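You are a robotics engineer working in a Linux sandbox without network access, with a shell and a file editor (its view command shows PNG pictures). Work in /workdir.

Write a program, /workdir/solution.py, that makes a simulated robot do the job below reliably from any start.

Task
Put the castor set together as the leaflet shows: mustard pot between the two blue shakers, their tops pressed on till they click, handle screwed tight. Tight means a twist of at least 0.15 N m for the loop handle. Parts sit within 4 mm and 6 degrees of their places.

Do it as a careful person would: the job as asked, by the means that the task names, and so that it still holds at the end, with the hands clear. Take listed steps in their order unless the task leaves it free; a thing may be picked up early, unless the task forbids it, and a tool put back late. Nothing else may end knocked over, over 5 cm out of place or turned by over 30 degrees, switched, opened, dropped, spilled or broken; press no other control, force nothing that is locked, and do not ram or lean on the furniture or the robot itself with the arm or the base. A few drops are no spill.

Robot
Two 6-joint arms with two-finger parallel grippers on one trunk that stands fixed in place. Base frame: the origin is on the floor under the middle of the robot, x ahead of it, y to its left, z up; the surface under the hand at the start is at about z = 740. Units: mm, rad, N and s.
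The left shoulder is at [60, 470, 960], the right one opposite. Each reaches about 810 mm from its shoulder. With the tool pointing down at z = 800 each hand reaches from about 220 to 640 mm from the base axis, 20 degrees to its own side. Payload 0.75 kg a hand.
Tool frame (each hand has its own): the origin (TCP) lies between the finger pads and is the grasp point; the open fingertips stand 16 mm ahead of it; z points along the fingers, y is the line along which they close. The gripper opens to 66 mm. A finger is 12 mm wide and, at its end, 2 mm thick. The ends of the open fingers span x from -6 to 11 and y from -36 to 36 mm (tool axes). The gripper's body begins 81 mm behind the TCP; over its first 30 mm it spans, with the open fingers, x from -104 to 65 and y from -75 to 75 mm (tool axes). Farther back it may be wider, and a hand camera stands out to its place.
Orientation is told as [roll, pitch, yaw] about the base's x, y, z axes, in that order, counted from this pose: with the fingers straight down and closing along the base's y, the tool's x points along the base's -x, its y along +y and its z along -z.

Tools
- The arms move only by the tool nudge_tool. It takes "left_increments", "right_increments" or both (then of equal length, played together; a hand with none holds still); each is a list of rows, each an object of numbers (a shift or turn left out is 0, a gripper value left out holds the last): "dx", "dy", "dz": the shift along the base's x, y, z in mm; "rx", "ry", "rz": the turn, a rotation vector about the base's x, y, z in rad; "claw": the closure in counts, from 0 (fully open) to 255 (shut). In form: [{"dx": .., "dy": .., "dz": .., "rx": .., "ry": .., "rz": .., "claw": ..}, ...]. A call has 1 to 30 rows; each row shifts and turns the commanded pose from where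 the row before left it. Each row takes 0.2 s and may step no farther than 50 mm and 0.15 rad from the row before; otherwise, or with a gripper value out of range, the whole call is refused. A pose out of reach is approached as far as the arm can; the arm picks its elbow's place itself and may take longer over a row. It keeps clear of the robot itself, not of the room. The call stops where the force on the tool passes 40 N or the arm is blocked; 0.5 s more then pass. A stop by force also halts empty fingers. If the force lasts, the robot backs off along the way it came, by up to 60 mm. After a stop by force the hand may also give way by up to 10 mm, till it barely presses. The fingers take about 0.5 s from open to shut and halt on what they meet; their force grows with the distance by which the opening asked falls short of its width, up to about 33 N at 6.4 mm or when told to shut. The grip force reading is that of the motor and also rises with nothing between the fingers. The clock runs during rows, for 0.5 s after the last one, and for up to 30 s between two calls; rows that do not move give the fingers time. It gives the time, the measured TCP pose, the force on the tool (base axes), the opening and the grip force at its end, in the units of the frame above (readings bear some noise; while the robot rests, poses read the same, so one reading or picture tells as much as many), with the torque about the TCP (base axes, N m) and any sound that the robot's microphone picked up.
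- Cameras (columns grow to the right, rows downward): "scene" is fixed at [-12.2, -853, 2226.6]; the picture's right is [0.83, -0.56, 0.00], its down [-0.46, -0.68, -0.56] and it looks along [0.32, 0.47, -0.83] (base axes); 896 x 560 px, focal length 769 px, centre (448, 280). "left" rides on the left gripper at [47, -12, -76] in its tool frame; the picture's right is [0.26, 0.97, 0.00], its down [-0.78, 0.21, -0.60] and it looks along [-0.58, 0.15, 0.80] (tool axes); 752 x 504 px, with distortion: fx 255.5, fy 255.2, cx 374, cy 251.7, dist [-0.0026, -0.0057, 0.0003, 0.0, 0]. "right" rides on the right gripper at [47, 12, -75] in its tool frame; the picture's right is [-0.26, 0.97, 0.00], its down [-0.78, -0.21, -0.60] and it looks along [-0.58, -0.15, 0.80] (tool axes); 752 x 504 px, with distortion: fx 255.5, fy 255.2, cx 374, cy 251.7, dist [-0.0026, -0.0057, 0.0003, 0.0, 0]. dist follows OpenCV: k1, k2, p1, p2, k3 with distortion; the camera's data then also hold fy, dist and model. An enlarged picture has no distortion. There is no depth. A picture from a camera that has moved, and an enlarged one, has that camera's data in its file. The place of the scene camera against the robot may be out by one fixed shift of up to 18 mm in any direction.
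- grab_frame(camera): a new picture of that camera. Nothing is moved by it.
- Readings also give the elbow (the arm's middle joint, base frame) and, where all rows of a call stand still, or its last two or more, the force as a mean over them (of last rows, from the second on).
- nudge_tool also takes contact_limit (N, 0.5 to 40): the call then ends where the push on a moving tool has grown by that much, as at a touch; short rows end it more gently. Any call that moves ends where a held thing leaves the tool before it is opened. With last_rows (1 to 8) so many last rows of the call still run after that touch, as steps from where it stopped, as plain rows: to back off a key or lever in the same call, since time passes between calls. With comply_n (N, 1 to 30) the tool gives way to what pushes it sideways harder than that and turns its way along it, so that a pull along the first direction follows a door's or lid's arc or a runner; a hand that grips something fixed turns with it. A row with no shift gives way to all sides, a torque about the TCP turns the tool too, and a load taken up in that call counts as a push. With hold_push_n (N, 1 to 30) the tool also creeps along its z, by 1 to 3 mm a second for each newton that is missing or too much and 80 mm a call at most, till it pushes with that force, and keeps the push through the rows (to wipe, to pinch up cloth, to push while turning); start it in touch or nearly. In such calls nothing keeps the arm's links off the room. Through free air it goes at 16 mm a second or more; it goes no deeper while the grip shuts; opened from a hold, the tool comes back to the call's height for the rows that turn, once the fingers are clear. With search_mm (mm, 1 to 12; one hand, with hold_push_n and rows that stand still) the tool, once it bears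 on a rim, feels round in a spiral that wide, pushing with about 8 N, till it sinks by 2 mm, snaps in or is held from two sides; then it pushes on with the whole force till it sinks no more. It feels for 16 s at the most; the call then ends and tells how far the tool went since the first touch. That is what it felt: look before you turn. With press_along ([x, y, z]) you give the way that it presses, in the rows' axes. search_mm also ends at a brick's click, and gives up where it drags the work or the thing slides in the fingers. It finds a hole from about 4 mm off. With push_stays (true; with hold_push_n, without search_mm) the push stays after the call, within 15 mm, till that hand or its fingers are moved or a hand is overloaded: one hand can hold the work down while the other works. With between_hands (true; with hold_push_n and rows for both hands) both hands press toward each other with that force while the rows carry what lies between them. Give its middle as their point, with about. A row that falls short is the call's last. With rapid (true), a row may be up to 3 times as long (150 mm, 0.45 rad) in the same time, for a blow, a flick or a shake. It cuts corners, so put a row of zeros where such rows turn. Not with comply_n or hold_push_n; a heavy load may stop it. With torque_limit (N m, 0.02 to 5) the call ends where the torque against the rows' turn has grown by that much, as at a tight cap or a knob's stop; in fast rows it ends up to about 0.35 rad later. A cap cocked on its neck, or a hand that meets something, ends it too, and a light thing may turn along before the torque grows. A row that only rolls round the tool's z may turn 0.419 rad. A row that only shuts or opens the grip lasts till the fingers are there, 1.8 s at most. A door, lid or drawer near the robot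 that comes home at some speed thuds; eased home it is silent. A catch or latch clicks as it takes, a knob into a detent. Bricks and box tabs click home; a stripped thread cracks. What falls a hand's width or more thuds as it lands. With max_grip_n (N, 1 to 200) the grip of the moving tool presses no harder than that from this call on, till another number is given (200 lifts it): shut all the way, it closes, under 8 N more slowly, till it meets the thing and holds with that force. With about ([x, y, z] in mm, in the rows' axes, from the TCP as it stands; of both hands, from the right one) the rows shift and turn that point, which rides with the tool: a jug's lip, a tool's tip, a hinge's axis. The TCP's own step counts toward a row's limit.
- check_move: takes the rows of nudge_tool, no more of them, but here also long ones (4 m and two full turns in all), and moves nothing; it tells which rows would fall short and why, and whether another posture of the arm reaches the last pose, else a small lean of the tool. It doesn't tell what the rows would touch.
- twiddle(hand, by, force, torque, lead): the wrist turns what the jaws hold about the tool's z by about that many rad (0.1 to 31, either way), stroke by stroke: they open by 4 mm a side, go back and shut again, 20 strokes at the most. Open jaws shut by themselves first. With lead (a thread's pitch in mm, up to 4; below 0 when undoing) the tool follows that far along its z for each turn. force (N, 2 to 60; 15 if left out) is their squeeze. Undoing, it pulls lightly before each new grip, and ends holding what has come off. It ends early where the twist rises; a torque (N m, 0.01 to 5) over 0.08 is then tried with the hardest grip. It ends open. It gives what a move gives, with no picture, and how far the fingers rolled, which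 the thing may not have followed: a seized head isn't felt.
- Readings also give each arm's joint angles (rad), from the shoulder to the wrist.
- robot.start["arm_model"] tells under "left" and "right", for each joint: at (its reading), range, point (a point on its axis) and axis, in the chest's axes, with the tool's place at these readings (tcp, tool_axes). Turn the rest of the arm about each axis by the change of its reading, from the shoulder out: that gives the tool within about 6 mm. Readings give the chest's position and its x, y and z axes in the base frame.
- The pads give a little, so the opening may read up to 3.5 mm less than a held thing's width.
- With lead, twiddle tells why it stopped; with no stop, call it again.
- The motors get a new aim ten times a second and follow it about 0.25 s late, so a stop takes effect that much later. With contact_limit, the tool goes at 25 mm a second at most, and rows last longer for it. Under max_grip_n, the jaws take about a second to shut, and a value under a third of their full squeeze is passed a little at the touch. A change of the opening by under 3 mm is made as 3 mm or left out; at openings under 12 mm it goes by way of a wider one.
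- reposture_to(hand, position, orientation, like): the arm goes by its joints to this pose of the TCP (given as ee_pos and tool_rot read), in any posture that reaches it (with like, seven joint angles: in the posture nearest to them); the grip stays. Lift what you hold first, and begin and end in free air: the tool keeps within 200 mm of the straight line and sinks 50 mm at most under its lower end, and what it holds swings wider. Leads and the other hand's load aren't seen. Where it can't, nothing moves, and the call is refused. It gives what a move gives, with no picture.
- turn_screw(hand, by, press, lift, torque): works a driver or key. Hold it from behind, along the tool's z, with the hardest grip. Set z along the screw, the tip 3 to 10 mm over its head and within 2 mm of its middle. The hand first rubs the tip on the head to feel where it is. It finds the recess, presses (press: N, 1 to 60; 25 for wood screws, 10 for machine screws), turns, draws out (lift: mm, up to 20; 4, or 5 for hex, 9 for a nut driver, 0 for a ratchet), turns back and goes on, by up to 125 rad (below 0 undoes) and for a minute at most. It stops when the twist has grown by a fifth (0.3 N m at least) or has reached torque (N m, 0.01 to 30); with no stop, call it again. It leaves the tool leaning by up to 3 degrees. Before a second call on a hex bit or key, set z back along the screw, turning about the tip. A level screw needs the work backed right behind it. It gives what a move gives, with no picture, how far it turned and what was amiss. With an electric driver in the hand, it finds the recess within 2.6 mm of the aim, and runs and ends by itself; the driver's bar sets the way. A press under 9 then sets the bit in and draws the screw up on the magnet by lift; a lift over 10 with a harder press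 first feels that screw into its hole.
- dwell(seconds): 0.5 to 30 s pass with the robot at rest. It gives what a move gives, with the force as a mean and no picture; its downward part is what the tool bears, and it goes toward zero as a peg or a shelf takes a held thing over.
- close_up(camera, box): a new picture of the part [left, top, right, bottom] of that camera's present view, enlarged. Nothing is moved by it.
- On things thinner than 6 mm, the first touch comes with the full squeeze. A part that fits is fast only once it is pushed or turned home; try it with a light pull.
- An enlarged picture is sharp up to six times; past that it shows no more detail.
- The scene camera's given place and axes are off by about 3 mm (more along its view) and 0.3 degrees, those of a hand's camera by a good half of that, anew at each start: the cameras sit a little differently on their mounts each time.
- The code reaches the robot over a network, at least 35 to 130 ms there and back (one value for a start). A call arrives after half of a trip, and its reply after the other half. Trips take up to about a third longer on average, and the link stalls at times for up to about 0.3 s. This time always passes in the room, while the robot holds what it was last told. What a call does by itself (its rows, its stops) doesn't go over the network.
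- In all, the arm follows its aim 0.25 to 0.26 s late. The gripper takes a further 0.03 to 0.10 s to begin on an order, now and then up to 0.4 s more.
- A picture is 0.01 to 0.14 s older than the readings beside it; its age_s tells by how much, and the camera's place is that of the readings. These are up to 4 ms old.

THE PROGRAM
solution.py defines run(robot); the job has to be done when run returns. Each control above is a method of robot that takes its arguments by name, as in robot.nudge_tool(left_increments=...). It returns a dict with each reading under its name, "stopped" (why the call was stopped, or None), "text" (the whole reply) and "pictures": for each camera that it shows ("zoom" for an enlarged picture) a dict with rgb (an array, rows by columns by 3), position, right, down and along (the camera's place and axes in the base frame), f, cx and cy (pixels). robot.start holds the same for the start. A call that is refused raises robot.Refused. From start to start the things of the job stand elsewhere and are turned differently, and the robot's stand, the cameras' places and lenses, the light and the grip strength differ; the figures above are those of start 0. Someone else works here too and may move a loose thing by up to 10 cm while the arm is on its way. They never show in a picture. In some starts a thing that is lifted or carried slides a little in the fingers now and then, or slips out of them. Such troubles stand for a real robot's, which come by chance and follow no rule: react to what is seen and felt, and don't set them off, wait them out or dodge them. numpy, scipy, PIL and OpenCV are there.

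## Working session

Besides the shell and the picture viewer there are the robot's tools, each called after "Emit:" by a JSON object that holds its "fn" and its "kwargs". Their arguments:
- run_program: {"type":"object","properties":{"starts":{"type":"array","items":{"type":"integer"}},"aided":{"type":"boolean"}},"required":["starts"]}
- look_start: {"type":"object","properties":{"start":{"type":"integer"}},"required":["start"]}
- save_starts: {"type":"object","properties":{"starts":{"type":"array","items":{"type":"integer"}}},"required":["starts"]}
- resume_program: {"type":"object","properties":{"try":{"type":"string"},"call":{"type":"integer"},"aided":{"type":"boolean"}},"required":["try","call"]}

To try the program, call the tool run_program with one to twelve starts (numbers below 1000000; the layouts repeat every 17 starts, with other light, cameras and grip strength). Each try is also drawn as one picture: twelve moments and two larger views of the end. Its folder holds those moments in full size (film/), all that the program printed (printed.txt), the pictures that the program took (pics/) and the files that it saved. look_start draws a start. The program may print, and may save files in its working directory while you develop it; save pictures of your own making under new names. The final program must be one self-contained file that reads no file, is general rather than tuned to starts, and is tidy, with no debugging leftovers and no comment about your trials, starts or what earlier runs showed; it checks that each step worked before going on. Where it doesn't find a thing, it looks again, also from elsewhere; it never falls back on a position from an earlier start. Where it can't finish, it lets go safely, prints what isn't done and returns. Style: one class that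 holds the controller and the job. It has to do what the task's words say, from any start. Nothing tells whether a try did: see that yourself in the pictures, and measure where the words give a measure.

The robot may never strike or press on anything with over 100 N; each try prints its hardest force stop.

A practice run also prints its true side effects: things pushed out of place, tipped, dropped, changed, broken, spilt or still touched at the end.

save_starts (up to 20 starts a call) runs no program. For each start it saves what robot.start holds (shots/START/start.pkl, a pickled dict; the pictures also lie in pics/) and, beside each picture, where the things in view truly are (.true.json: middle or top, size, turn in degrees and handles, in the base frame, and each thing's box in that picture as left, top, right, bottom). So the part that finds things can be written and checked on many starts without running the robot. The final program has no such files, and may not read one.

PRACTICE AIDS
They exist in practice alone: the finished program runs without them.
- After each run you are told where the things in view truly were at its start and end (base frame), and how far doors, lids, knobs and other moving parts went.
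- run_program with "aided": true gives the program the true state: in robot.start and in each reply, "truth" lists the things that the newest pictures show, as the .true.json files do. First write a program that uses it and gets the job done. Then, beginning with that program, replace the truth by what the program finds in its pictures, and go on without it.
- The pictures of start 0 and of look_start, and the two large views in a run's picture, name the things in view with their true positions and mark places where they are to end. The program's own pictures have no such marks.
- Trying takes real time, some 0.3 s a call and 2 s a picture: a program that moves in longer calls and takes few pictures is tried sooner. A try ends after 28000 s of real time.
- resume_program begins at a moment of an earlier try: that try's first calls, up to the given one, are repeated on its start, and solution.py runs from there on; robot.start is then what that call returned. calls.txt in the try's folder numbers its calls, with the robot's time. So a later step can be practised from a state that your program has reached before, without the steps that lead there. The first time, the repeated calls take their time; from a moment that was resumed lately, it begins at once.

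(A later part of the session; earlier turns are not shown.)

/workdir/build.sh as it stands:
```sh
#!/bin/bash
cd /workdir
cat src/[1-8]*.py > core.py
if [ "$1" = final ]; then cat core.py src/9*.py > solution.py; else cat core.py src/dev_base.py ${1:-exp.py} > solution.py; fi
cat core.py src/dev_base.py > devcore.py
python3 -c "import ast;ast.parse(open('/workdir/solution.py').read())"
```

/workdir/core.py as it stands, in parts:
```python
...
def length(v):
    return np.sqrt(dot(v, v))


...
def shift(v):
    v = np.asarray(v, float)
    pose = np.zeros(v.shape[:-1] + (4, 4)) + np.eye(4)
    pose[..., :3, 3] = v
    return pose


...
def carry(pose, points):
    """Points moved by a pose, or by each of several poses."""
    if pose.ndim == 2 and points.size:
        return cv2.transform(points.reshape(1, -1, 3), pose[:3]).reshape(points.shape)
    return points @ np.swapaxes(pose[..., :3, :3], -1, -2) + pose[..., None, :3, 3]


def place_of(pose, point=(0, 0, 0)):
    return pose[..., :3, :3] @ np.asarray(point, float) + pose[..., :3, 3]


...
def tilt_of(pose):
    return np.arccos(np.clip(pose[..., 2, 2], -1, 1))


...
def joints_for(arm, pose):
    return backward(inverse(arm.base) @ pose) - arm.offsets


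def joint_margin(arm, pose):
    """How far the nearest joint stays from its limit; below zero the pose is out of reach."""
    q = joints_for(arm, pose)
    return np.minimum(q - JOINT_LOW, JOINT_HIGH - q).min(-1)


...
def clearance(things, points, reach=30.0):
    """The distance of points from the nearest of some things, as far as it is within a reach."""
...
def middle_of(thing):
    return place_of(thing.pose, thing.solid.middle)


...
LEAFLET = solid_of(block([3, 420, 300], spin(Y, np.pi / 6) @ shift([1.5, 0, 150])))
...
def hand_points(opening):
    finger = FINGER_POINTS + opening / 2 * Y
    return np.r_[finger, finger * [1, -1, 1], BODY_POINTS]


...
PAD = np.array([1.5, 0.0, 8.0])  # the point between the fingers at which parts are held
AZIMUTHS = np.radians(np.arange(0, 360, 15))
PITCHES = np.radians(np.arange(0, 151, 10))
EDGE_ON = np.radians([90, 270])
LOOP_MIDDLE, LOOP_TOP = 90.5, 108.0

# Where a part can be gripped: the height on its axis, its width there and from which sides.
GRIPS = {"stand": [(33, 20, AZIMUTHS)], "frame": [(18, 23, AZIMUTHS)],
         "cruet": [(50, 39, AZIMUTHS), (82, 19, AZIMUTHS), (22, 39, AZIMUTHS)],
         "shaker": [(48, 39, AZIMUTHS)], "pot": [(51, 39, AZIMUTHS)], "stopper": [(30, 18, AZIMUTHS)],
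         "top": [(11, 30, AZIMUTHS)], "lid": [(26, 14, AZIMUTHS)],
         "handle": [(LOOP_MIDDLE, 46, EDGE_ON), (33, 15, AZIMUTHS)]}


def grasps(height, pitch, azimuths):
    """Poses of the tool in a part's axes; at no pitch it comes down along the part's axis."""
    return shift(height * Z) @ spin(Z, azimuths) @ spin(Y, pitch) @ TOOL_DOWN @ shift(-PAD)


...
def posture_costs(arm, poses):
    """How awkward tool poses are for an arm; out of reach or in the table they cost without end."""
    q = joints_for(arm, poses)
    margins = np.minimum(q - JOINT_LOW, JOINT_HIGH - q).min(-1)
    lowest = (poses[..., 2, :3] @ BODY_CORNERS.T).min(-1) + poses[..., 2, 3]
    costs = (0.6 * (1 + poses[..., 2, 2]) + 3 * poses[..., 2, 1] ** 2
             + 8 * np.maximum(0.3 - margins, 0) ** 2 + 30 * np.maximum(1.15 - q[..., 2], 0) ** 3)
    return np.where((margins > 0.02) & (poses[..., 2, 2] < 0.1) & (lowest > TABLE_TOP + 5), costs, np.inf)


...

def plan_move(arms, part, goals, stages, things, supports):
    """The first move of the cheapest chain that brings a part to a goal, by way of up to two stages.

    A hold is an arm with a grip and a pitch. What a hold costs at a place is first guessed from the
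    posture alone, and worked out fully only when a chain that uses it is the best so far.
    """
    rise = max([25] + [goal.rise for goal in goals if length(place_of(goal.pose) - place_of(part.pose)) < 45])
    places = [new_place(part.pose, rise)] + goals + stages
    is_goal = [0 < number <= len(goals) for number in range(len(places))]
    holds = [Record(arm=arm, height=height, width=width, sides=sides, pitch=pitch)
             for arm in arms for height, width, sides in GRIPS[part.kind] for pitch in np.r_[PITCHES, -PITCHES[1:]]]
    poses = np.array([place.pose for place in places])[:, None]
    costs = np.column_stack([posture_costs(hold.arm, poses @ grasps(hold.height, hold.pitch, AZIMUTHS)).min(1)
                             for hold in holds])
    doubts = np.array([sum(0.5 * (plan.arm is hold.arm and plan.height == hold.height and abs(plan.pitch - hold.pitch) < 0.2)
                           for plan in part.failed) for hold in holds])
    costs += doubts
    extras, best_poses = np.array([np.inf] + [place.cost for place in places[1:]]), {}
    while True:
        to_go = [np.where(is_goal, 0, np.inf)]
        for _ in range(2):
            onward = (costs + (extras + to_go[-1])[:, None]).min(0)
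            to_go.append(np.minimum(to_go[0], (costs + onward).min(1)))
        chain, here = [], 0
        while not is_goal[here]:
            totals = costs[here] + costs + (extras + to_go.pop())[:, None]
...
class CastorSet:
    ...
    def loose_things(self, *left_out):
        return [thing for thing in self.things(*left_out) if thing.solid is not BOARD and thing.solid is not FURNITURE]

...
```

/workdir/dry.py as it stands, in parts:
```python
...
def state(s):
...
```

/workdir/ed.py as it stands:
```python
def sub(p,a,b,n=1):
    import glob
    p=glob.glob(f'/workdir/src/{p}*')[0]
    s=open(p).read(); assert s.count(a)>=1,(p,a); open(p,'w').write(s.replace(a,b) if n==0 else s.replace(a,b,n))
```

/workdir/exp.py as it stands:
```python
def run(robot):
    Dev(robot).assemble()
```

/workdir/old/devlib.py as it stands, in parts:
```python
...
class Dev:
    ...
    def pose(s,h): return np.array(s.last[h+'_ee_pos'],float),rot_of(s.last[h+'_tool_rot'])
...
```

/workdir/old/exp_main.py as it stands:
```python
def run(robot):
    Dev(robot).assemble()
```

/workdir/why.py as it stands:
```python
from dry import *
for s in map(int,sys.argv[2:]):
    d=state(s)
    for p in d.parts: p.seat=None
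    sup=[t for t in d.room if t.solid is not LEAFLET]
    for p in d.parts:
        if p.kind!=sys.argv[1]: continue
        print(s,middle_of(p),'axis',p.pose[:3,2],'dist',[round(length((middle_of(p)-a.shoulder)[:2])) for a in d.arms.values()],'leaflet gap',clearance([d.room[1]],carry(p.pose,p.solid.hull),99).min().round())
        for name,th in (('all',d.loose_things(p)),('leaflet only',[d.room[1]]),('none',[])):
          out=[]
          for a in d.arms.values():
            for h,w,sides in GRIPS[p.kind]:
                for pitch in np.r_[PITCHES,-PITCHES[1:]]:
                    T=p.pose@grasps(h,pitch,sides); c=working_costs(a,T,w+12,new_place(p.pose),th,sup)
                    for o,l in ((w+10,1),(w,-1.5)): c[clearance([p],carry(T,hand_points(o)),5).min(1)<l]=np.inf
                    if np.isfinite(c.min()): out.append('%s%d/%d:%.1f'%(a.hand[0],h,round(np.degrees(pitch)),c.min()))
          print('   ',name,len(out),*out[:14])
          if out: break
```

Emit:
{"fn": "run_program", "kwargs": {"starts": [0]}}

```text
start 0: the program ran to its end; ended at 35 s after 18 calls; force stops 0; side effects: none; picture: runs/035_start0/film.png
truly, at the start (base frame, mm): castor stand middle [468.0, 8.0, 787.0], turned 86.0 degrees; ring frame middle [455.0, 204.0, 761.0], turned 89.0 degrees; red cruet middle [726.0, -341.0, 759.0], turned 98.0 degrees; glass stopper middle [576.0, -382.0, 769.0], turned -137.0 degrees; red cruet middle [405.0, -216.0, 795.0], turned -109.0 degrees; glass stopper middle [649.0, -194.0, 769.0], turned -71.0 degrees; blue shaker middle [521.0, -128.0, 786.0], turned -85.0 degrees; blue shaker middle [507.0, -181.0, 786.0], turned -174.0 degrees; yellow mustard pot middle [610.0, -270.0, 778.0], turned -85.0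 degrees; mustard lid middle [667.0, -140.0, 760.0], turned -32.0 degrees; shaker top middle [452.0, -134.0, 760.0], turned -85.0 degrees; shaker top middle [458.0, -204.0, 760.0], turned -85.0 degrees; loop handle middle [456.0, 384.0, 757.0], turned -50.0 degrees; purple felt board middle [508.0, 17.0, 752.0], turned -85.0 degrees
truly, at the end (base frame, mm): castor stand middle [468.0, 8.0, 787.0], turned 86.0 degrees; ring frame middle [455.0, 204.0, 761.0], turned 89.0 degrees; red cruet middle [726.0, -341.0, 759.0], turned 98.0 degrees; glass stopper middle [576.0, -382.0, 769.0], turned -137.0 degrees; red cruet middle [405.0, -216.0, 795.0], turned -109.0 degrees; glass stopper middle [649.0, -194.0, 769.0], turned -71.0 degrees; blue shaker middle [521.0, -128.0, 786.0], turned -85.0 degrees; blue shaker middle [507.0, -181.0, 786.0], turned -174.0 degrees; yellow mustard pot middle [610.0, -270.0, 778.0], turned -85.0 degrees; mustard lid middle [667.0, -140.0, 760.0], turned -32.0 degrees; shaker top middle [452.0, -134.0, 760.0], turned -85.0 degrees; shaker top middle [458.0, -204.0, 760.0], turned -85.0 degrees; loop handle middle [456.0, 384.0, 757.0], turned -50.0 degrees; purple felt board middle [508.0, 17.0, 752.0], turned -85.0 degrees
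1.0 [ 0.004  1.016  0.558  0.005  0.246 -0.001] aim [ 0.002  0.989  0.55   0.002  0.244 -0.004] [ 840.  474. 1017.] [-30.9, -0.8, -1.9] 1.016
1.15 [ 0.001  1.158  0.607 -0.016  0.205  0.013] aim [-0.001  1.131  0.615 -0.019  0.204 -0.004] [837. 470. 890.] [7.4, 1.3, 5.5] 1.157
1.2 [0.001 1.198 0.626 0.015 0.196 0.005] aim [-0.001  1.171  0.634  0.018  0.194  0.002] [831. 471. 852.] [8.4, 1.1, 4.6] 1.197
1.22 [ 0.     1.225  0.605 -0.028  0.206  0.021] aim [-0.001  1.197  0.597 -0.031  0.208  0.018] [831. 469. 839.] [-32.4, -1.4, 4.9] 1.223
1.235 [ 0.     1.229  0.638  0.007  0.193 -0.   ] aim [-0.001  1.202  0.646  0.01   0.192 -0.003] [826. 471. 823.] [6.9, 0.8, 3.7] 1.227
1.25 [ 0.     1.229  0.639  0.007  0.192 -0.   ] aim [-0.001  1.202  0.631  0.004  0.193 -0.003] [826. 471. 823.] [3.8, 0.2, 2.9] 1.229
1.27 [-0.     1.23   0.647 -0.003  0.19   0.004] aim [-0.001  1.203  0.639 -0.006  0.192 -0.003] [824. 470. 819.] [5.9, -0.1, 2.6] 1.229
0.7 [-0.     1.204  0.728  0.046  0.191 -0.033] aim [-0.001  1.139  0.736  0.049  0.192 -0.036] [812. 472. 801.] [32.8, 0.0, -10.2] 1.203
0.76 [-0.001  1.2    0.758 -0.021  0.198  0.021] aim [-0.001  1.136  0.766 -0.024  0.199  0.024] [805. 469. 790.] [21.5, 1.5, -9.1] 1.199
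0.66 [-0.     1.196  0.651 -0.032  0.208  0.033] aim [-0.001  1.136  0.643 -0.029  0.209  0.03 ] [826. 469. 840.] [14.2, 0.3, -6.1] 1.194
0.55 [-0.     1.19   0.562  0.021  0.189 -0.022] aim [-0.001  1.162  0.554  0.024  0.187 -0.025] [842. 471. 890.] [-14.5, 0.5, 3.1] 1.189
0.15 [-0.     1.159  0.758  0.023  0.158 -0.03 ] aim [-0.001  1.095  0.766  0.02   0.157 -0.027] [816. 471. 827.] [25.9, -0.9, -8.2] 1.159
0.1 [-0.     1.153  0.757 -0.046  0.11   0.053] aim [-0.001  1.088  0.765 -0.049  0.109  0.056] [821. 469. 841.] [28.8, 1.8, -8.2] 1.152
0.05 [-0.001  1.147  0.764  0.06   0.043 -0.064] aim [-0.001  1.083  0.772  0.063  0.042 -0.067] [826. 470. 854.] [15.9, -0.2, -6.6] 1.148
0.0 [-0.     1.149  0.747 -0.058  0.003  0.062] aim [ 0.002  1.121  0.739 -0.061  0.001  0.065] [831. 470. 868.] [-15.8, 0.1, 4.2] 1.148
-0.1 [ 0.002  1.149  0.767  3.135  0.099 -3.136] aim [ 0.002  1.122  0.775  3.138  0.098 -3.139] [834. 472. 878.] [2.1, 1.9, 3.6] 1.148
```

```bash
cd /workdir; export OMP_NUM_THREADS=1 OPENBLAS_NUM_THREADS=1; grep -n "RESTING_TILTS\|AZIMUTHS\|PITCHES" src/*.py | grep -v 55_plan; sed -n 1,216p src/50_search.py
```

```text
src/40_parts.py:11:RESTING_TILTS = {"cruet": 1.57, "shaker": 1.57, "pot": 1.57, "stopper": 1.57, "handle": 1.64}
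src/80_job.py:44:            if part.kind in RESTING_TILTS:
src/80_job.py:45:                lying = spin(Y, RESTING_TILTS[part.kind]) @ spin(Z, np.pi / 2) @ shift(-part.solid.middle)
src/80_job.py:46:                lying = shift(spots[0]) @ spin(Z, AZIMUTHS[::4]) @ lying
# ---------------------------------------------------------------- searching pictures for shapes

TEMPLATE_SIZE = 48
ANY_EDGE = 8
FAINT_SCORE, LEAST_SCORE, SURE_SCORE, LEAST_RATE = 0.14, 0.22, 0.3, 0.4
TINTS = {"cruet": (176, 130), "shaker": (114, 120), "pot": (20, 140)}  # hue and least saturation


def templates_of(solid):
    """For each of the SIDES, evenly spread points of the edges seen from there, with their runs."""
    if not hasattr(solid, "templates"):
        solid.templates = []
        for side in SIDES:
            eye = solid.middle + 1000 * side
            view = Record(pose=shift(eye) @ turn(arc(Z + 1e-4, -side)), f=1.0, centre=np.array([5, 5]),
                          size=np.array([11, 11]), blockers=[], clear=None)
            edges = visible_edges(view, Record(solid=solid, pose=np.eye(4)), most=600)
            order = np.argsort(heading(project(view, edges.points)[0] - 5))
            total = np.cumsum((edges.lengths * np.where(edges.outer, 1, 0.4) * ~edges.dotted)[order])
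            picks = order[np.searchsorted(total, total[-1] * (np.arange(TEMPLATE_SIZE) * 0.618 % 1))]
            pairs = np.stack([edges.points[picks], edges.points[picks] + unit(edges.runs[picks])], 1)
            solid.templates.append(np.pad(pairs, ((0, 0), (0, 0), (0, 1)), constant_values=1))
        solid.templates = np.array(solid.templates, "f4")
    return solid.templates


def tinted(view, kind):
    """The mask of the pixels that have the colour of a kind of bottle."""
    hue, saturation, _ = cv2.split(cv2.cvtColor(cv2.blur(view.rgb, (3, 3)), cv2.COLOR_RGB2HSV))
    own_hue, least_saturation = TINTS[kind]
    mask = (np.abs((hue.astype(int) - own_hue + 90) % 180 - 90) < 10) & (saturation > least_saturation)
    return cv2.morphologyEx(mask.astype(np.uint8), cv2.MORPH_OPEN, np.ones((3, 3)))


def unexplained(view, known):
    """The mask of the pixels that show neither the robot nor known things; of flat ones the edges count."""
    mask = view.clear.copy()
    for thing in known:
        if thing.solid is LEAFLET or thing.solid.radius < 75:
            pixels, depth = project(view, carry(thing.pose, thing.solid.edges[:, 0]))
            if (depth > 20).any():
                cv2.fillPoly(mask, [cv2.convexHull(pixels[depth > 20].astype(np.int32))], 0)
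        if thing.solid is not FURNITURE:
            edges = visible_edges(view, thing, most=1500)
            ends = carry(thing.pose, edges.points[:, None] + edges.runs[:, None] * [[-0.5], [0.5]])
            cv2.polylines(mask, list(project(view, ends)[0].astype(np.int32)), False, 0, 6)
    return mask


def prepare_search(view, telling, possible=1):
    """Maps, at half size, the distance to the nearest possible edge of each slant in telling pixels."""
    cosine, sine = unpacked(view.ridges)
    strong = ((cv2.magnitude(cosine, sine) > 0.5) & (telling * possible > 0)).astype(np.uint8)
    labels, sizes = cv2.connectedComponentsWithStats(strong)[1:3]
    rows, columns = np.nonzero(strong)
    long = sizes[labels[rows, columns], cv2.CC_STAT_AREA] > 14
    rows, columns = rows[long], columns[long]
    slants = np.arctan2(sine[rows, columns], cosine[rows, columns])
    view.gaps = np.ones((9,) + telling[::2, ::2].shape, np.uint8)
    for number, layer in enumerate(view.gaps):
        own = (np.abs(wrap(slants - np.pi * number / 4)) < 0.62) | (number == ANY_EDGE)
        layer[rows[own] // 2, columns[own] // 2] = 0
        layer[:] = 2 * np.minimum(cv2.distanceTransform(layer, cv2.DIST_L2, 3), 127)
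    view.gaps |= 255 * (1 - telling[::2, ::2])


def edge_gaps(view, pixels, depth, layers):
    """How far (mm) pixels are from an edge in some layers of a view's map, and where that is known."""
    columns, rows = np.moveaxis(pixels + 0.5, -1, 0).astype(np.int32)
    inside = (depth > 20) & (columns >= 0) & (columns < view.size[0]) & (rows >= 0) & (rows < view.size[1])
    gaps = view.gaps[layers, rows * inside >> 1, columns * inside >> 1]
    return gaps * depth / float(view.f), inside & (gaps < 255)


def rate(solid, poses, views, tolerance, count=TEMPLATE_SIZE):
    """For many poses, the share of a solid's edges that the pictures show within a tolerance."""
    found, expected = np.zeros(len(poses)), np.zeros(len(poses))
    middles, transposed = place_of(poses, solid.middle), np.swapaxes(poses[:, :, :], 1, 2)[..., :3].astype("f4")
    for view in views:
        pixels, depth = project(view, middles)
        slack = (0.7 * solid.radius * view.f / np.maximum(depth, 20))[:, None]
        shown = np.flatnonzero((depth > -solid.radius) & ((pixels > -slack) & (pixels < view.size + slack)).all(1))
        towards = dot(transposed[shown, :3], (place_of(view.pose) - middles[shown])[:, None])
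        template = templates_of(solid)[(towards @ SIDES.T).argmax(1), :count]
        pixels, depth = project(view, template.reshape(len(shown), 2 * count, 4) @ transposed[shown])
        slants = (heading(pixels[:, 1::2] - pixels[:, ::2]) * (8 / np.pi) + 12.5).astype(np.int32) & 7
        gaps, known = edge_gaps(view, pixels[:, ::2], depth[:, ::2], slants)
        found[shown] += (known * np.maximum(1 - np.square(gaps / tolerance), 0)).sum(1)
        expected[shown] += known.sum(1)
    return found / (expected + 0.5 * count)


def best_apart(solid, poses, rates, count, distance):
    """The best-rated poses, leaving out those close to a better one."""
    order = np.argsort(-rates)[:3000]
    ends = carry(poses[order], np.outer([-1, 1], Z) * solid.radius * 0.7 + solid.middle).reshape(-1, 6)
    left, chosen = np.ones(len(order), bool), []
    while left.any() and len(chosen) < count:
        chosen.append(order[left.argmax()])
        left &= np.linalg.norm(ends - ends[left.argmax()], axis=1) > distance
    return poses[chosen]


def search(solid, poses, views, tolerance, freedom=(1, 1, 1, 1, 1, 1)):
    """Narrows many guessed poses down to a few that match the pictures, best first."""
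    chance = np.random.default_rng(len(poses))
    rates = np.concatenate([rate(solid, some, views, tolerance, 24)
                            for some in np.array_split(poses, len(poses) // 4000 + 1)])
    for count, share in ((150, 0.8), (60, 0.6), (30, 0.45), (20, 0.3)):
        poses = np.repeat(best_apart(solid, poses, rates, count, tolerance * 1.5), 40, 0)
        steps = chance.normal(size=(len(poses), 6)) * freedom * 0.45 * share * tolerance
        steps[::40] = 0
        poses = poses @ shift(steps[:, :3]) @ turn(1.5 * steps[:, 3:] * solid.turns, solid.middle)
        rates = rate(solid, poses, views, share * tolerance)
    return best_apart(solid, poses, rates, 8, tolerance * 2)


def find_flat(solid, views, low, high, height):
    """Finds a large thing that stands level within a range of x, y and heading."""
    x, y, yaw = np.random.default_rng(0).uniform(low, high, (12000, 3)).T
    guesses = shift(np.c_[x, y, 0 * x + height]) @ spin(Z, yaw)
    things = [fit(Record(solid=solid, pose=pose), views, [], [4, 4, 3, 0.006, 0.006, 0.01], (3, 2, 1.5, 1))
              for pose in search(solid, guesses, views, 12, (1, 1, 0.3, 0, 0, 1))[:3]]
    return max(things, key=lambda thing: thing.score)


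def ground_height(ground, points):
    """The height under points of the ground, a map of heights 4 mm apart."""
    cells = np.clip(((points[..., :2] - TABLE_CORNER) / 4).round().astype(int), 0, np.array(ground.shape) - 1)
    return ground[cells[..., 0], cells[..., 1]]


def lay_down(solid, poses, ground):
    """Lowers poses till the solid rests on the ground."""
    points = carry(poses, solid.hull)
    return shift(np.outer((ground_height(ground, points) - points[..., 2]).max(1), Z)) @ poses


def ground_of(things):
    x, y = np.mgrid[0:800:4, 0:1600:4] + TABLE_CORNER[:, None, None]
    points = np.dstack([x, y, 0 * x + 900])
    for _ in range(16):
        points[..., 2] -= clearance(things, points)
    return cv2.medianBlur(points[..., 2].astype("f4"), 5)


def showing(views, thing):
    """Those views that show some of a thing."""
    return [view for view in views if in_sight(view, hull_of(thing)).mean() > 0.15]


def measure(thing, views, others, ground, spread=1.5, method=refit):
    """Fits a loose part freely and as standing on the ground, and prefers the latter if it is as good."""
    views = showing(views, thing)
    method(thing, views, others, spread * np.r_[1, 1, 1, thing.solid.turns])
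    low = hull_of(thing) - ground_height(ground, hull_of(thing))[:, None] * Z
    if tilt_of(thing.pose) < 8 / thing.solid.radius and low[:, 2].min() < 6:
        upright = copy(thing)
        upright.pose = lay_down(thing.solid, turn([arc(thing.pose[:3, 2], Z)], middle_of(thing)) @ thing.pose, ground)[0]
        if fit(upright, views, others, [2, 2, 0.7, 0, 0, thing.solid.turns[2]]).score > 0.9 * thing.score:
            vars(thing).update(vars(upright))
    return thing


def candidates(kind, views, known, spots, ground):
    """Parts of a kind that might be at some spots, fitted to pictures that are prepared for the search."""
    solid, chance = SOLIDS[kind], np.random.default_rng(len(known))
    large, spots = solid.radius > 75, np.c_[spots[:, :2], ground_height(ground, spots)]
    if not large:
        gaps, seen = np.swapaxes([edge_gaps(view, *project(view, spots + 8 * Z), ANY_EDGE) for view in views], 0, 1)
        spots = spots[((gaps < (17 if kind in TINTS else 10)) * seen).sum(0) > 0.7 * seen.sum(0) + 0.5]
    count = min(len(spots) * (1 if large else 30), 30000)
    tilts = np.choose(chance.choice(4, count, p=[1, 0, 0, 0] if large else [0.15, 0.4, 0.05, 0.4]),
                      [0, np.pi / 2, np.pi, np.arccos(chance.uniform(-0.6, 1, count))])
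    yaws, rolls = chance.uniform(0, 2 * np.pi, (2, count))
    rolls = np.where(np.abs(tilts - np.pi / 2) < 0.3, np.pi / 2 + 0.5 * np.sin(rolls), rolls)
    places = np.resize(chance.permutation(spots), (count, 3)) + chance.uniform(-2, 2, (count, 3))
    guesses = shift(places) @ spin(Z, yaws) @ spin(Y, tilts) @ spin(Z, rolls) @ shift(-solid.middle)
    guesses = np.concatenate([lay_down(solid, some, ground) for some in np.array_split(guesses, 10)])
    guesses = guesses[clearance(known, place_of(guesses, solid.middle)) > 1]
    if not len(guesses):
        return []
    tolerance = 8 if large else 5 if solid.radius > 30 else 3.5
    poses = search(solid, guesses, views, tolerance, (1, 1, 0.3, 0.2, 0.2, 1) if large else 1)
    return [measure(Record(kind=kind, solid=solid, pose=pose), views, known, ground, method=fit)
            for pose in poses[:3 if large else 8]]


def fits_in(thing, known):
    """Whether a thing that is believed found rests on something and runs through nothing."""
    gaps = clearance(known, carry(thing.pose, thing.solid.edges[:, 0]))
    inside = min(clearance([thing], carry(other.pose, other.solid.edges[:, 0])).min() for other in known)
    return -3 < gaps.min() < 3.5 and np.median(gaps) > 3 and inside > -3


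def find_parts(kinds, views, known, spots):
    """Looks for parts of some kinds around some spots; large and coloured parts come first."""
    missing, found = list(kinds), []
    for group in (["stand"], ["frame"], ["cruet"], ["shaker"], ["pot"], ["handle"], ["lid", "stopper", "top"]):
        while wanted := [kind for kind in group if kind in missing]:
            for view in views:
                if wanted[0] in TINTS:
                    prepare_search(view, view.clear, cv2.dilate(tinted(view, wanted[0]), np.ones((7, 7))))
                else:
                    prepare_search(view, unexplained(view, known + found))
            ground = ground_of([thing for thing in known + found if thing.solid.radius > 75])
            options = [thing for kind in wanted for thing in candidates(kind, views, known + found, spots, ground)]
            count, best = len(found), max([thing.score for thing in options] + [0])
            for thing in sorted(options, key=lambda thing: -thing.score):
                if thing.kind in missing and thing.score > max(LEAST_SCORE, 0.7 * best) and fits_in(thing, known + found):
                    missing.remove(thing.kind)
                    found.append(measure(thing, views, known + found, ground))
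            if len(found) == count:
                break
    return found
```

```bash
cd /workdir; export OMP_NUM_THREADS=1 OPENBLAS_NUM_THREADS=1; cp old/exp_main.py exp.py; cat > t.py <<'E'
from ed import sub
sub('55','''AZIMUTHS = np.radians(np.arange(0, 360, 15))
PITCHES = np.radians(np.arange(0, 151, 10))
EDGE_ON = np.radians([90, 270])
LOOP_MIDDLE, LOOP_TOP = 90.5, 108.0

# Where a part can be gripped: the height on its axis, its width there and from which sides.
GRIPS = {"stand": [(33, 20, AZIMUTHS)], "frame": [(18, 23, AZIMUTHS)],
         "cruet": [(50, 39, AZIMUTHS), (82, 19, AZIMUTHS), (22, 39, AZIMUTHS)],
         "shaker": [(48, 39, AZIMUTHS)], "pot": [(51, 39, AZIMUTHS)], "stopper": [(30, 18, AZIMUTHS)],
         "top": [(11, 30, AZIMUTHS)], "lid": [(26, 14, AZIMUTHS)],
         "handle": [(LOOP_MIDDLE, 46, EDGE_ON), (33, 15, AZIMUTHS)]}
''','''AZIMUTHS = np.radians(np.arange(0, 360, 15))
ALL_ROUND, EDGE_ON = np.radians(np.arange(0, 360, 5)), np.radians([90, 270])
LOOP_MIDDLE, LOOP_TOP = 90.5, 108.0
FAR = 715.0  # from this distance on, a shoulder's choice of grasps gets narrow

# Where a part can be gripped: the height on its axis, its width there, from which sides, and at what cost.
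GRIPS = {"stand": [(33, 20, ALL_ROUND, 0)], "frame": [(18, 23, ALL_ROUND, 0)],
         "cruet": [(50, 39, ALL_ROUND, 0), (82, 19, ALL_ROUND, 0), (22, 39, ALL_ROUND, 0), (12, 39, ALL_ROUND, 0.7)],
         "shaker": [(48, 39, ALL_ROUND, 0), (18, 39, ALL_ROUND, 2)], "pot": [(51, 39, ALL_ROUND, 0), (18, 39, ALL_ROUND, 2)],
         "stopper": [(30, 18, ALL_ROUND, 0)], "top": [(11, 30, ALL_ROUND, 0)], "lid": [(26, 14, ALL_ROUND, 0)],
         "handle": [(LOOP_MIDDLE, 46, EDGE_ON, 0), (33, 15, ALL_ROUND, 0)]}
''')
sub('55','''    costs = (0.6 * (1 + poses[..., 2, 2]) + 3 * poses[..., 2, 1] ** 2
             + 8 * np.maximum(0.3 - margins, 0) ** 2 + 30 * np.maximum(1.15 - q[..., 2], 0) ** 3)
    return np.where((margins > 0.02) &''','''    costs = (0.6 * (1 + poses[..., 2, 2]) + 3 * poses[..., 2, 1] ** 2 + 30 * np.maximum(1.15 - q[..., 2], 0) ** 3
             + 8 * np.maximum(0.3 - margins, 0) ** 2 + 150 * np.maximum(0.02 - margins, 0))
    return np.where((margins > 0) &''')
sub('55','''    holds = [Record(arm=arm, height=height, width=width, sides=sides, pitch=pitch)
             for arm in arms for height, width, sides in GRIPS[part.kind] for pitch in np.r_[PITCHES, -PITCHES[1:]]]
    poses = np.array([place.pose for place in places])[:, None]
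    costs = np.column_stack([posture_costs(hold.arm, poses @ grasps(hold.height, hold.pitch, AZIMUTHS)).min(1)
                             for hold in holds])
    doubts = np.array([sum(0.5 * (plan.arm is hold.arm and plan.height == hold.height and abs(plan.pitch - hold.pitch) < 0.2)
                           for plan in part.failed) for hold in holds])
    costs += doubts
''','''    holds = holds_for(arms, part)
    poses, doubts = np.array([place.pose for place in places[1:]])[:, None], [hold.doubt for hold in holds]
    costs = doubts + np.column_stack([
        np.r_[posture_costs(hold.arm, part.pose @ grasps(hold.height, hold.pitch, hold.sides)).min(),
              posture_costs(hold.arm, poses @ grasps(hold.height, hold.pitch, AZIMUTHS)).min(1)] for hold in holds])
''')
sub('55','''def plan_move(arms''','''def holds_for(arms, part):
    """Each arm with each grip on a part at many pitches; those like a hold that has failed are in doubt."""
    far = min(length(middle_of(part) - arm.shoulder) for arm in arms) > FAR
    pitches = np.radians(np.arange(-150, 151, 3 if far else 10))
    return [Record(arm=arm, height=height, width=width, sides=sides, pitch=pitch,
                   doubt=cost + 0.5 * sum(plan.arm is arm and plan.height == height and abs(plan.pitch - pitch) < 0.2
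                                          for plan in part.failed))
            for arm, (height, width, sides, cost), pitch in product(arms, GRIPS[part.kind], pitches)]


def plan_move(arms''')
sub('55','''    A hold is an arm with a grip and a pitch. What a hold costs at a place is first guessed from the
    posture alone, and worked out fully only when a chain that uses it is the best so far.''','''    What a hold costs at a place is first guessed from the posture alone, and worked out fully only
    when a chain that uses it is the best so far.''')
sub('40','"stopper": 1.57, "handle": 1.64}','"stopper": 1.57, "lid": 0.45, "handle": 1.64}')
E
python3 t.py; ./build.sh; time python3 dry.py
```

```text
0 4s fra L30|cru R-20|cru:4.6 R-120>l R-40|sha:1.5 R-20|sha:3.0 R30|pot R-40|sto R-20|sto R-30|top R-20|top:2.2 R30|lid:3.8 R-66> R40|han L40|stroke l 1.4 t22
1 3s fra L-20|cru L-40|cru R-30|sha:1.5 R-20|sha:4.1 R-10> L-20|pot R40|sto R40|sto:1.9 R50|top R-20|top:3.4 R0> L-20|lid R-40|han:3.6 L-60|stroke l 1.1 t20
2 1s fra L-30|cru R30|cru R-10|sha R-10|sha:1.8 R40|pot R-30|sto R-30|sto R40|top R10|top R-40|lid R-30|han L-30|stroke r 1.1 t20
3 4s slide r[36.  0.]|fra L-40|cru R40|cru R48|sha R-10|sha R-70|pot R-20|sto R-30|sto:5.8 R-90>l R40|top R10|top R-20|lid R-50|han L-40|stroke r 1.1 t17
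4 9s slide r[24.  0.]|fra L-30|cru R-60|cru [pot]R30> R-141>l R40|sha R10|sha:1.8 R-40|pot L-20|sto R-20|sto R-30|top R10|top R-40|lid R-30|han:3.7 L-70|stroke r 1.3 t20
5 3s fra L-30|cru R-20|cru:4.5 R110>l R40|sha:1.5 R-70|sha:3.9 R0> L-70|pot R-40|sto R-20|sto R-40|top R-30|top:3.6 R0> L-50|lid R-40|han L50|stroke l 1.6 t28Traceback (most recent call last):
  File "/workdir/dry.py", line 31, in <module>
    d=state(s); t0=time.time(); out=[]; dry(d,out)
                                        ~~~^^^^^^^
  File "/workdir/dry.py", line 21, in dry
    try: plan=d.plan(kind)
              ~~~~~~^^^^^^
  File "/workdir/devcore.py", line 1719, in plan
    plans += self.plans_for(part, goals, self.stages_for(part) if staged else [])
             ~~~~~~~~~~~~~~^^^^^^^^^^^^^^^^^^^^^^^^^^^^^^^^^^^^^^^^^^^^^^^^^^^^^^
  File "/workdir/devcore.py", line 1710, in plans_for
    plan = plan_move(self.arms.values(), part, goals, list(stages), self.loose_things(part, *ignored), supports)
  File "/workdir/devcore.py", line 987, in plan_move
    posture_costs(hold.arm, poses @ grasps(hold.height, hold.pitch, AZIMUTHS)).min(1)] for hold in holds])
                            ~~~~~~^~~~~~~~~~~~~~~~~~~~~~~~~~~~~~~~~~~~~~~~~~~
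ValueError: matmul: Input operand 1 has a mismatch in its core dimension 0, with gufunc signature (n?,k),(k,m?)->(n?,m?) (size 4 is different from 1)

real	0m39.770s
user	0m39.597s
sys	0m0.108s
```

```bash
cd /workdir; export OMP_NUM_THREADS=1 OPENBLAS_NUM_THREADS=1; cat > t.py <<'E'
from ed import sub
sub('55','np.array([place.pose for place in places[1:]])[:, None]','np.array([place.pose for place in places])[1:, None]')
E
python3 t.py; ./build.sh; python3 dry.py 6 7 8 9 10 > o1.txt & python3 dry.py 11 12 13 14 15 16; wait; cat o1.txt; python3 why.py cruet 6 2>&1 | tail -3
```

```text
11 6s slide l[48.  0.]|fra L-20|cru L-50|cru:5.1 L-111>l R40|sha:1.6 R-60|sha:3.6 R-10> L-10|pot R-40|sto R-40|sto R-40|top R-20|top:3.2 R0> L-10|lid:3.7 R-70> R-40|han:4.4 L-90>l L-50|stroke l 0.9 t14
12 6s fra L-30|cru L60|cru:9.1 R-96>l L40|sha:1.8 R50|sha:4.0 R-20> L-70|pot:3.3 R-20> L-40|sto R40|sto R50|top R-50|top:3.5 R0> L-20|lid:2.6 R-50|han:2.0 L60|stroke l 1.8 t28
13 4s fra L-40|cru R-30|cru:4.9 L-111>l R40|sha:1.5 R-20|sha:4.1 R0> L-70|pot R-40|sto R-20|sto R-30|top R-20|top:2.6 R40|lid R-40|han:1.6 L-70|stroke r 1.6 t28
14 3s fra L30|cru R-40|cru R-40|sha:2.4 L-70|sha:4.3 R-10> L-40|pot:3.0 R-20> L-30|sto R-40|sto:1.5 R-80|top L-50|top:2.9 L-50|lid:2.7 R-10> L-30|han L50|stroke l 1.4 t22
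15 2s fra R-50|cru R0|cru R-50|sha R-10|sha R-10|pot R-20|sto R-20|sto R-90|top R10|top R-10|lid R-20|han:5.0 L-70> R-30|stroke r 0.5 t8
16 3s fra L-50|cru R-20|cru R-20|sha R-70|sha:4.1 R0> L-60|pot:1.9 R-40|sto R-20|sto R30|top R30|top:2.8 R30|lid R40|han L-70|stroke r 1.7 t28
6 15s fra L-10|cru R-40|CRU-FAIL|sha:1.6 R-70|sha:3.9 L30|pot:2.6 R-10> L0|sto:2.2 R-80|STO-FAIL|top R-50|top L30|lid:2.5 R0> L-10|han L-50|stroke l 0.8 t14
7 5s fra L-10|cru R40|cru R-40|sha:3.3 R-10> L0|sha:3.8 L-50|pot:2.7 R-20> L-10|sto R40|sto R40|top L-50|top:3.3 R0> L-20|lid L-30|han L-60|stroke l 0.5 t8
8 2s slide l[44. 48.]|fra L-20|cru:1.6 R-69|cru L-40|sha R-10|sha:1.6 R-60|pot R-20|sto R-30|sto R-40|top R-10|top R-50|lid R-50|han L60|stroke l 1.0 t17
9 2s fra L-10|cru:1.8 R-54|cru L-57|sha:2.4 R-60|sha:2.6 L-60|pot:2.7 R-30> L0|sto R-60|sto:2.7 R-10> L-30|top L30|top L-40|lid L40|han L-20|stroke l 0.8 t14
10 7s fra L-30|cru R-30|cru:5.8 R-105>l L40|sha:3.1 R-60|sha:3.7 R10> L10|pot:3.0 R-10> L-30|sto R-30|sto R-30|top R-50|top:1.8 L-50|lid:2.7 R0> L-30|han L40|stroke l 1.5 t25
    for h,w,sides in GRIPS[p.kind]:
        ^^^^^^^^^
ValueError: too many values to unpack (expected 3)
```

```bash
cd /workdir; export OMP_NUM_THREADS=1 OPENBLAS_NUM_THREADS=1; cat > t.py <<'E'
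from dry import *
np.set_printoptions(precision=3)
d=state(6); p=max((p for p in d.parts if p.kind=='cruet'),key=lambda p:tilt_of(p.pose)); a=d.arms['left']
print(p.pose, a.offsets, d.room[0].pose[:3,3], place_of(d.stand.pose))
sup=[t for t in d.room if t.solid is not LEAFLET]
for h in holds_for([a],p):
    T=p.pose@grasps(h.height,h.pitch,h.sides); c=posture_costs(a,T)
    for i in np.flatnonzero(np.isfinite(c)):
        t=T[i]; ways=np.array([t@shift(-b*Z) for b in (0,15,35,60)]+[shift(s*25*Z)@t for s in (.5,1)])
        pts=carry(ways,hand_points(51))
        print(h.height,round(np.degrees(h.pitch)),round(np.degrees(h.sides[i])),'%.1f'%c[i],joints_for(a,t),'ways',joint_margin(a,ways),'sup',clearance(sup,pts).min().round(1),'things',[(getattr(x,'kind','leaf'),clearance([x],pts,15).min().round()) for x in d.loose_things(p) if clearance([x],pts,15).min()<10])
E
python3 t.py | head -40
```

```text
[[ -0.546  -0.34    0.766 646.905]
 [  0.539  -0.842   0.01   28.095]
 [  0.642   0.418   0.643 754.012]
 [  0.      0.      0.      1.   ]] [ 0.004 -0.003 -0.005 -0.017 -0.024  0.013] [508.088 104.669 749.   ] [497.86  104.811 748.77 ]
22 -102 185 4.7 [-0.656  1.218  0.798  0.599  0.168 -1.077] ways [ 0.007 -0.034 -0.053 -0.183  0.019  0.031] sup 5.0 things [('stand', np.float32(-1.0))]
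22 -99 175 5.5 [-0.592  1.223  0.814 -1.141  0.19   0.653] ways [ 0.002  0.02   0.033 -0.151  0.033  0.042] sup 2.1 things [('stand', np.float32(-5.0))]
22 -99 180 5.2 [-0.62   1.218  0.794 -0.364  0.164 -0.119] ways [ 0.004 -0.047 -0.08  -0.257  0.016  0.03 ] sup 6.1 things [('stand', np.float32(-2.0))]
12 -105 190 4.5 [-0.7    1.22   0.828  1.216  0.256 -1.692] ways [0.005 0.08  0.093 0.073 0.036 0.065] sup -2.1 things [('stand', np.float32(-5.0))]
12 -102 190 5.1 [-0.692  1.222  0.793  0.864  0.27  -1.339] ways [0.003 0.081 0.064 0.065 0.034 0.062] sup 2.0 things [('stand', np.float32(-4.0))]
12 -99 185 3.1 [-0.655  1.209  0.811  0.338  0.195 -0.819] ways [ 0.016 -0.015 -0.06  -0.077  0.046  0.062] sup 3.5 things [('stand', np.float32(-4.0))]
12 -96 175 4.4 [-0.591  1.217  0.822 -0.994  0.233  0.509] ways [0.008 0.054 0.051 0.066 0.039 0.068] sup 0.3 things [('stand', np.float32(-6.0))]
12 -96 180 3.8 [-0.619  1.212  0.802 -0.4    0.215 -0.083] ways [ 0.013  0.008 -0.033 -0.051  0.043  0.071] sup 2.4 things [('stand', np.float32(-5.0))]
12 -96 185 5.4 [-0.647  1.22   0.759  0.106  0.274 -0.586] ways [ 0.005  0.058  0.002 -0.05   0.034  0.062] sup 3.7 things [('stand', np.float32(-6.0))]
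```

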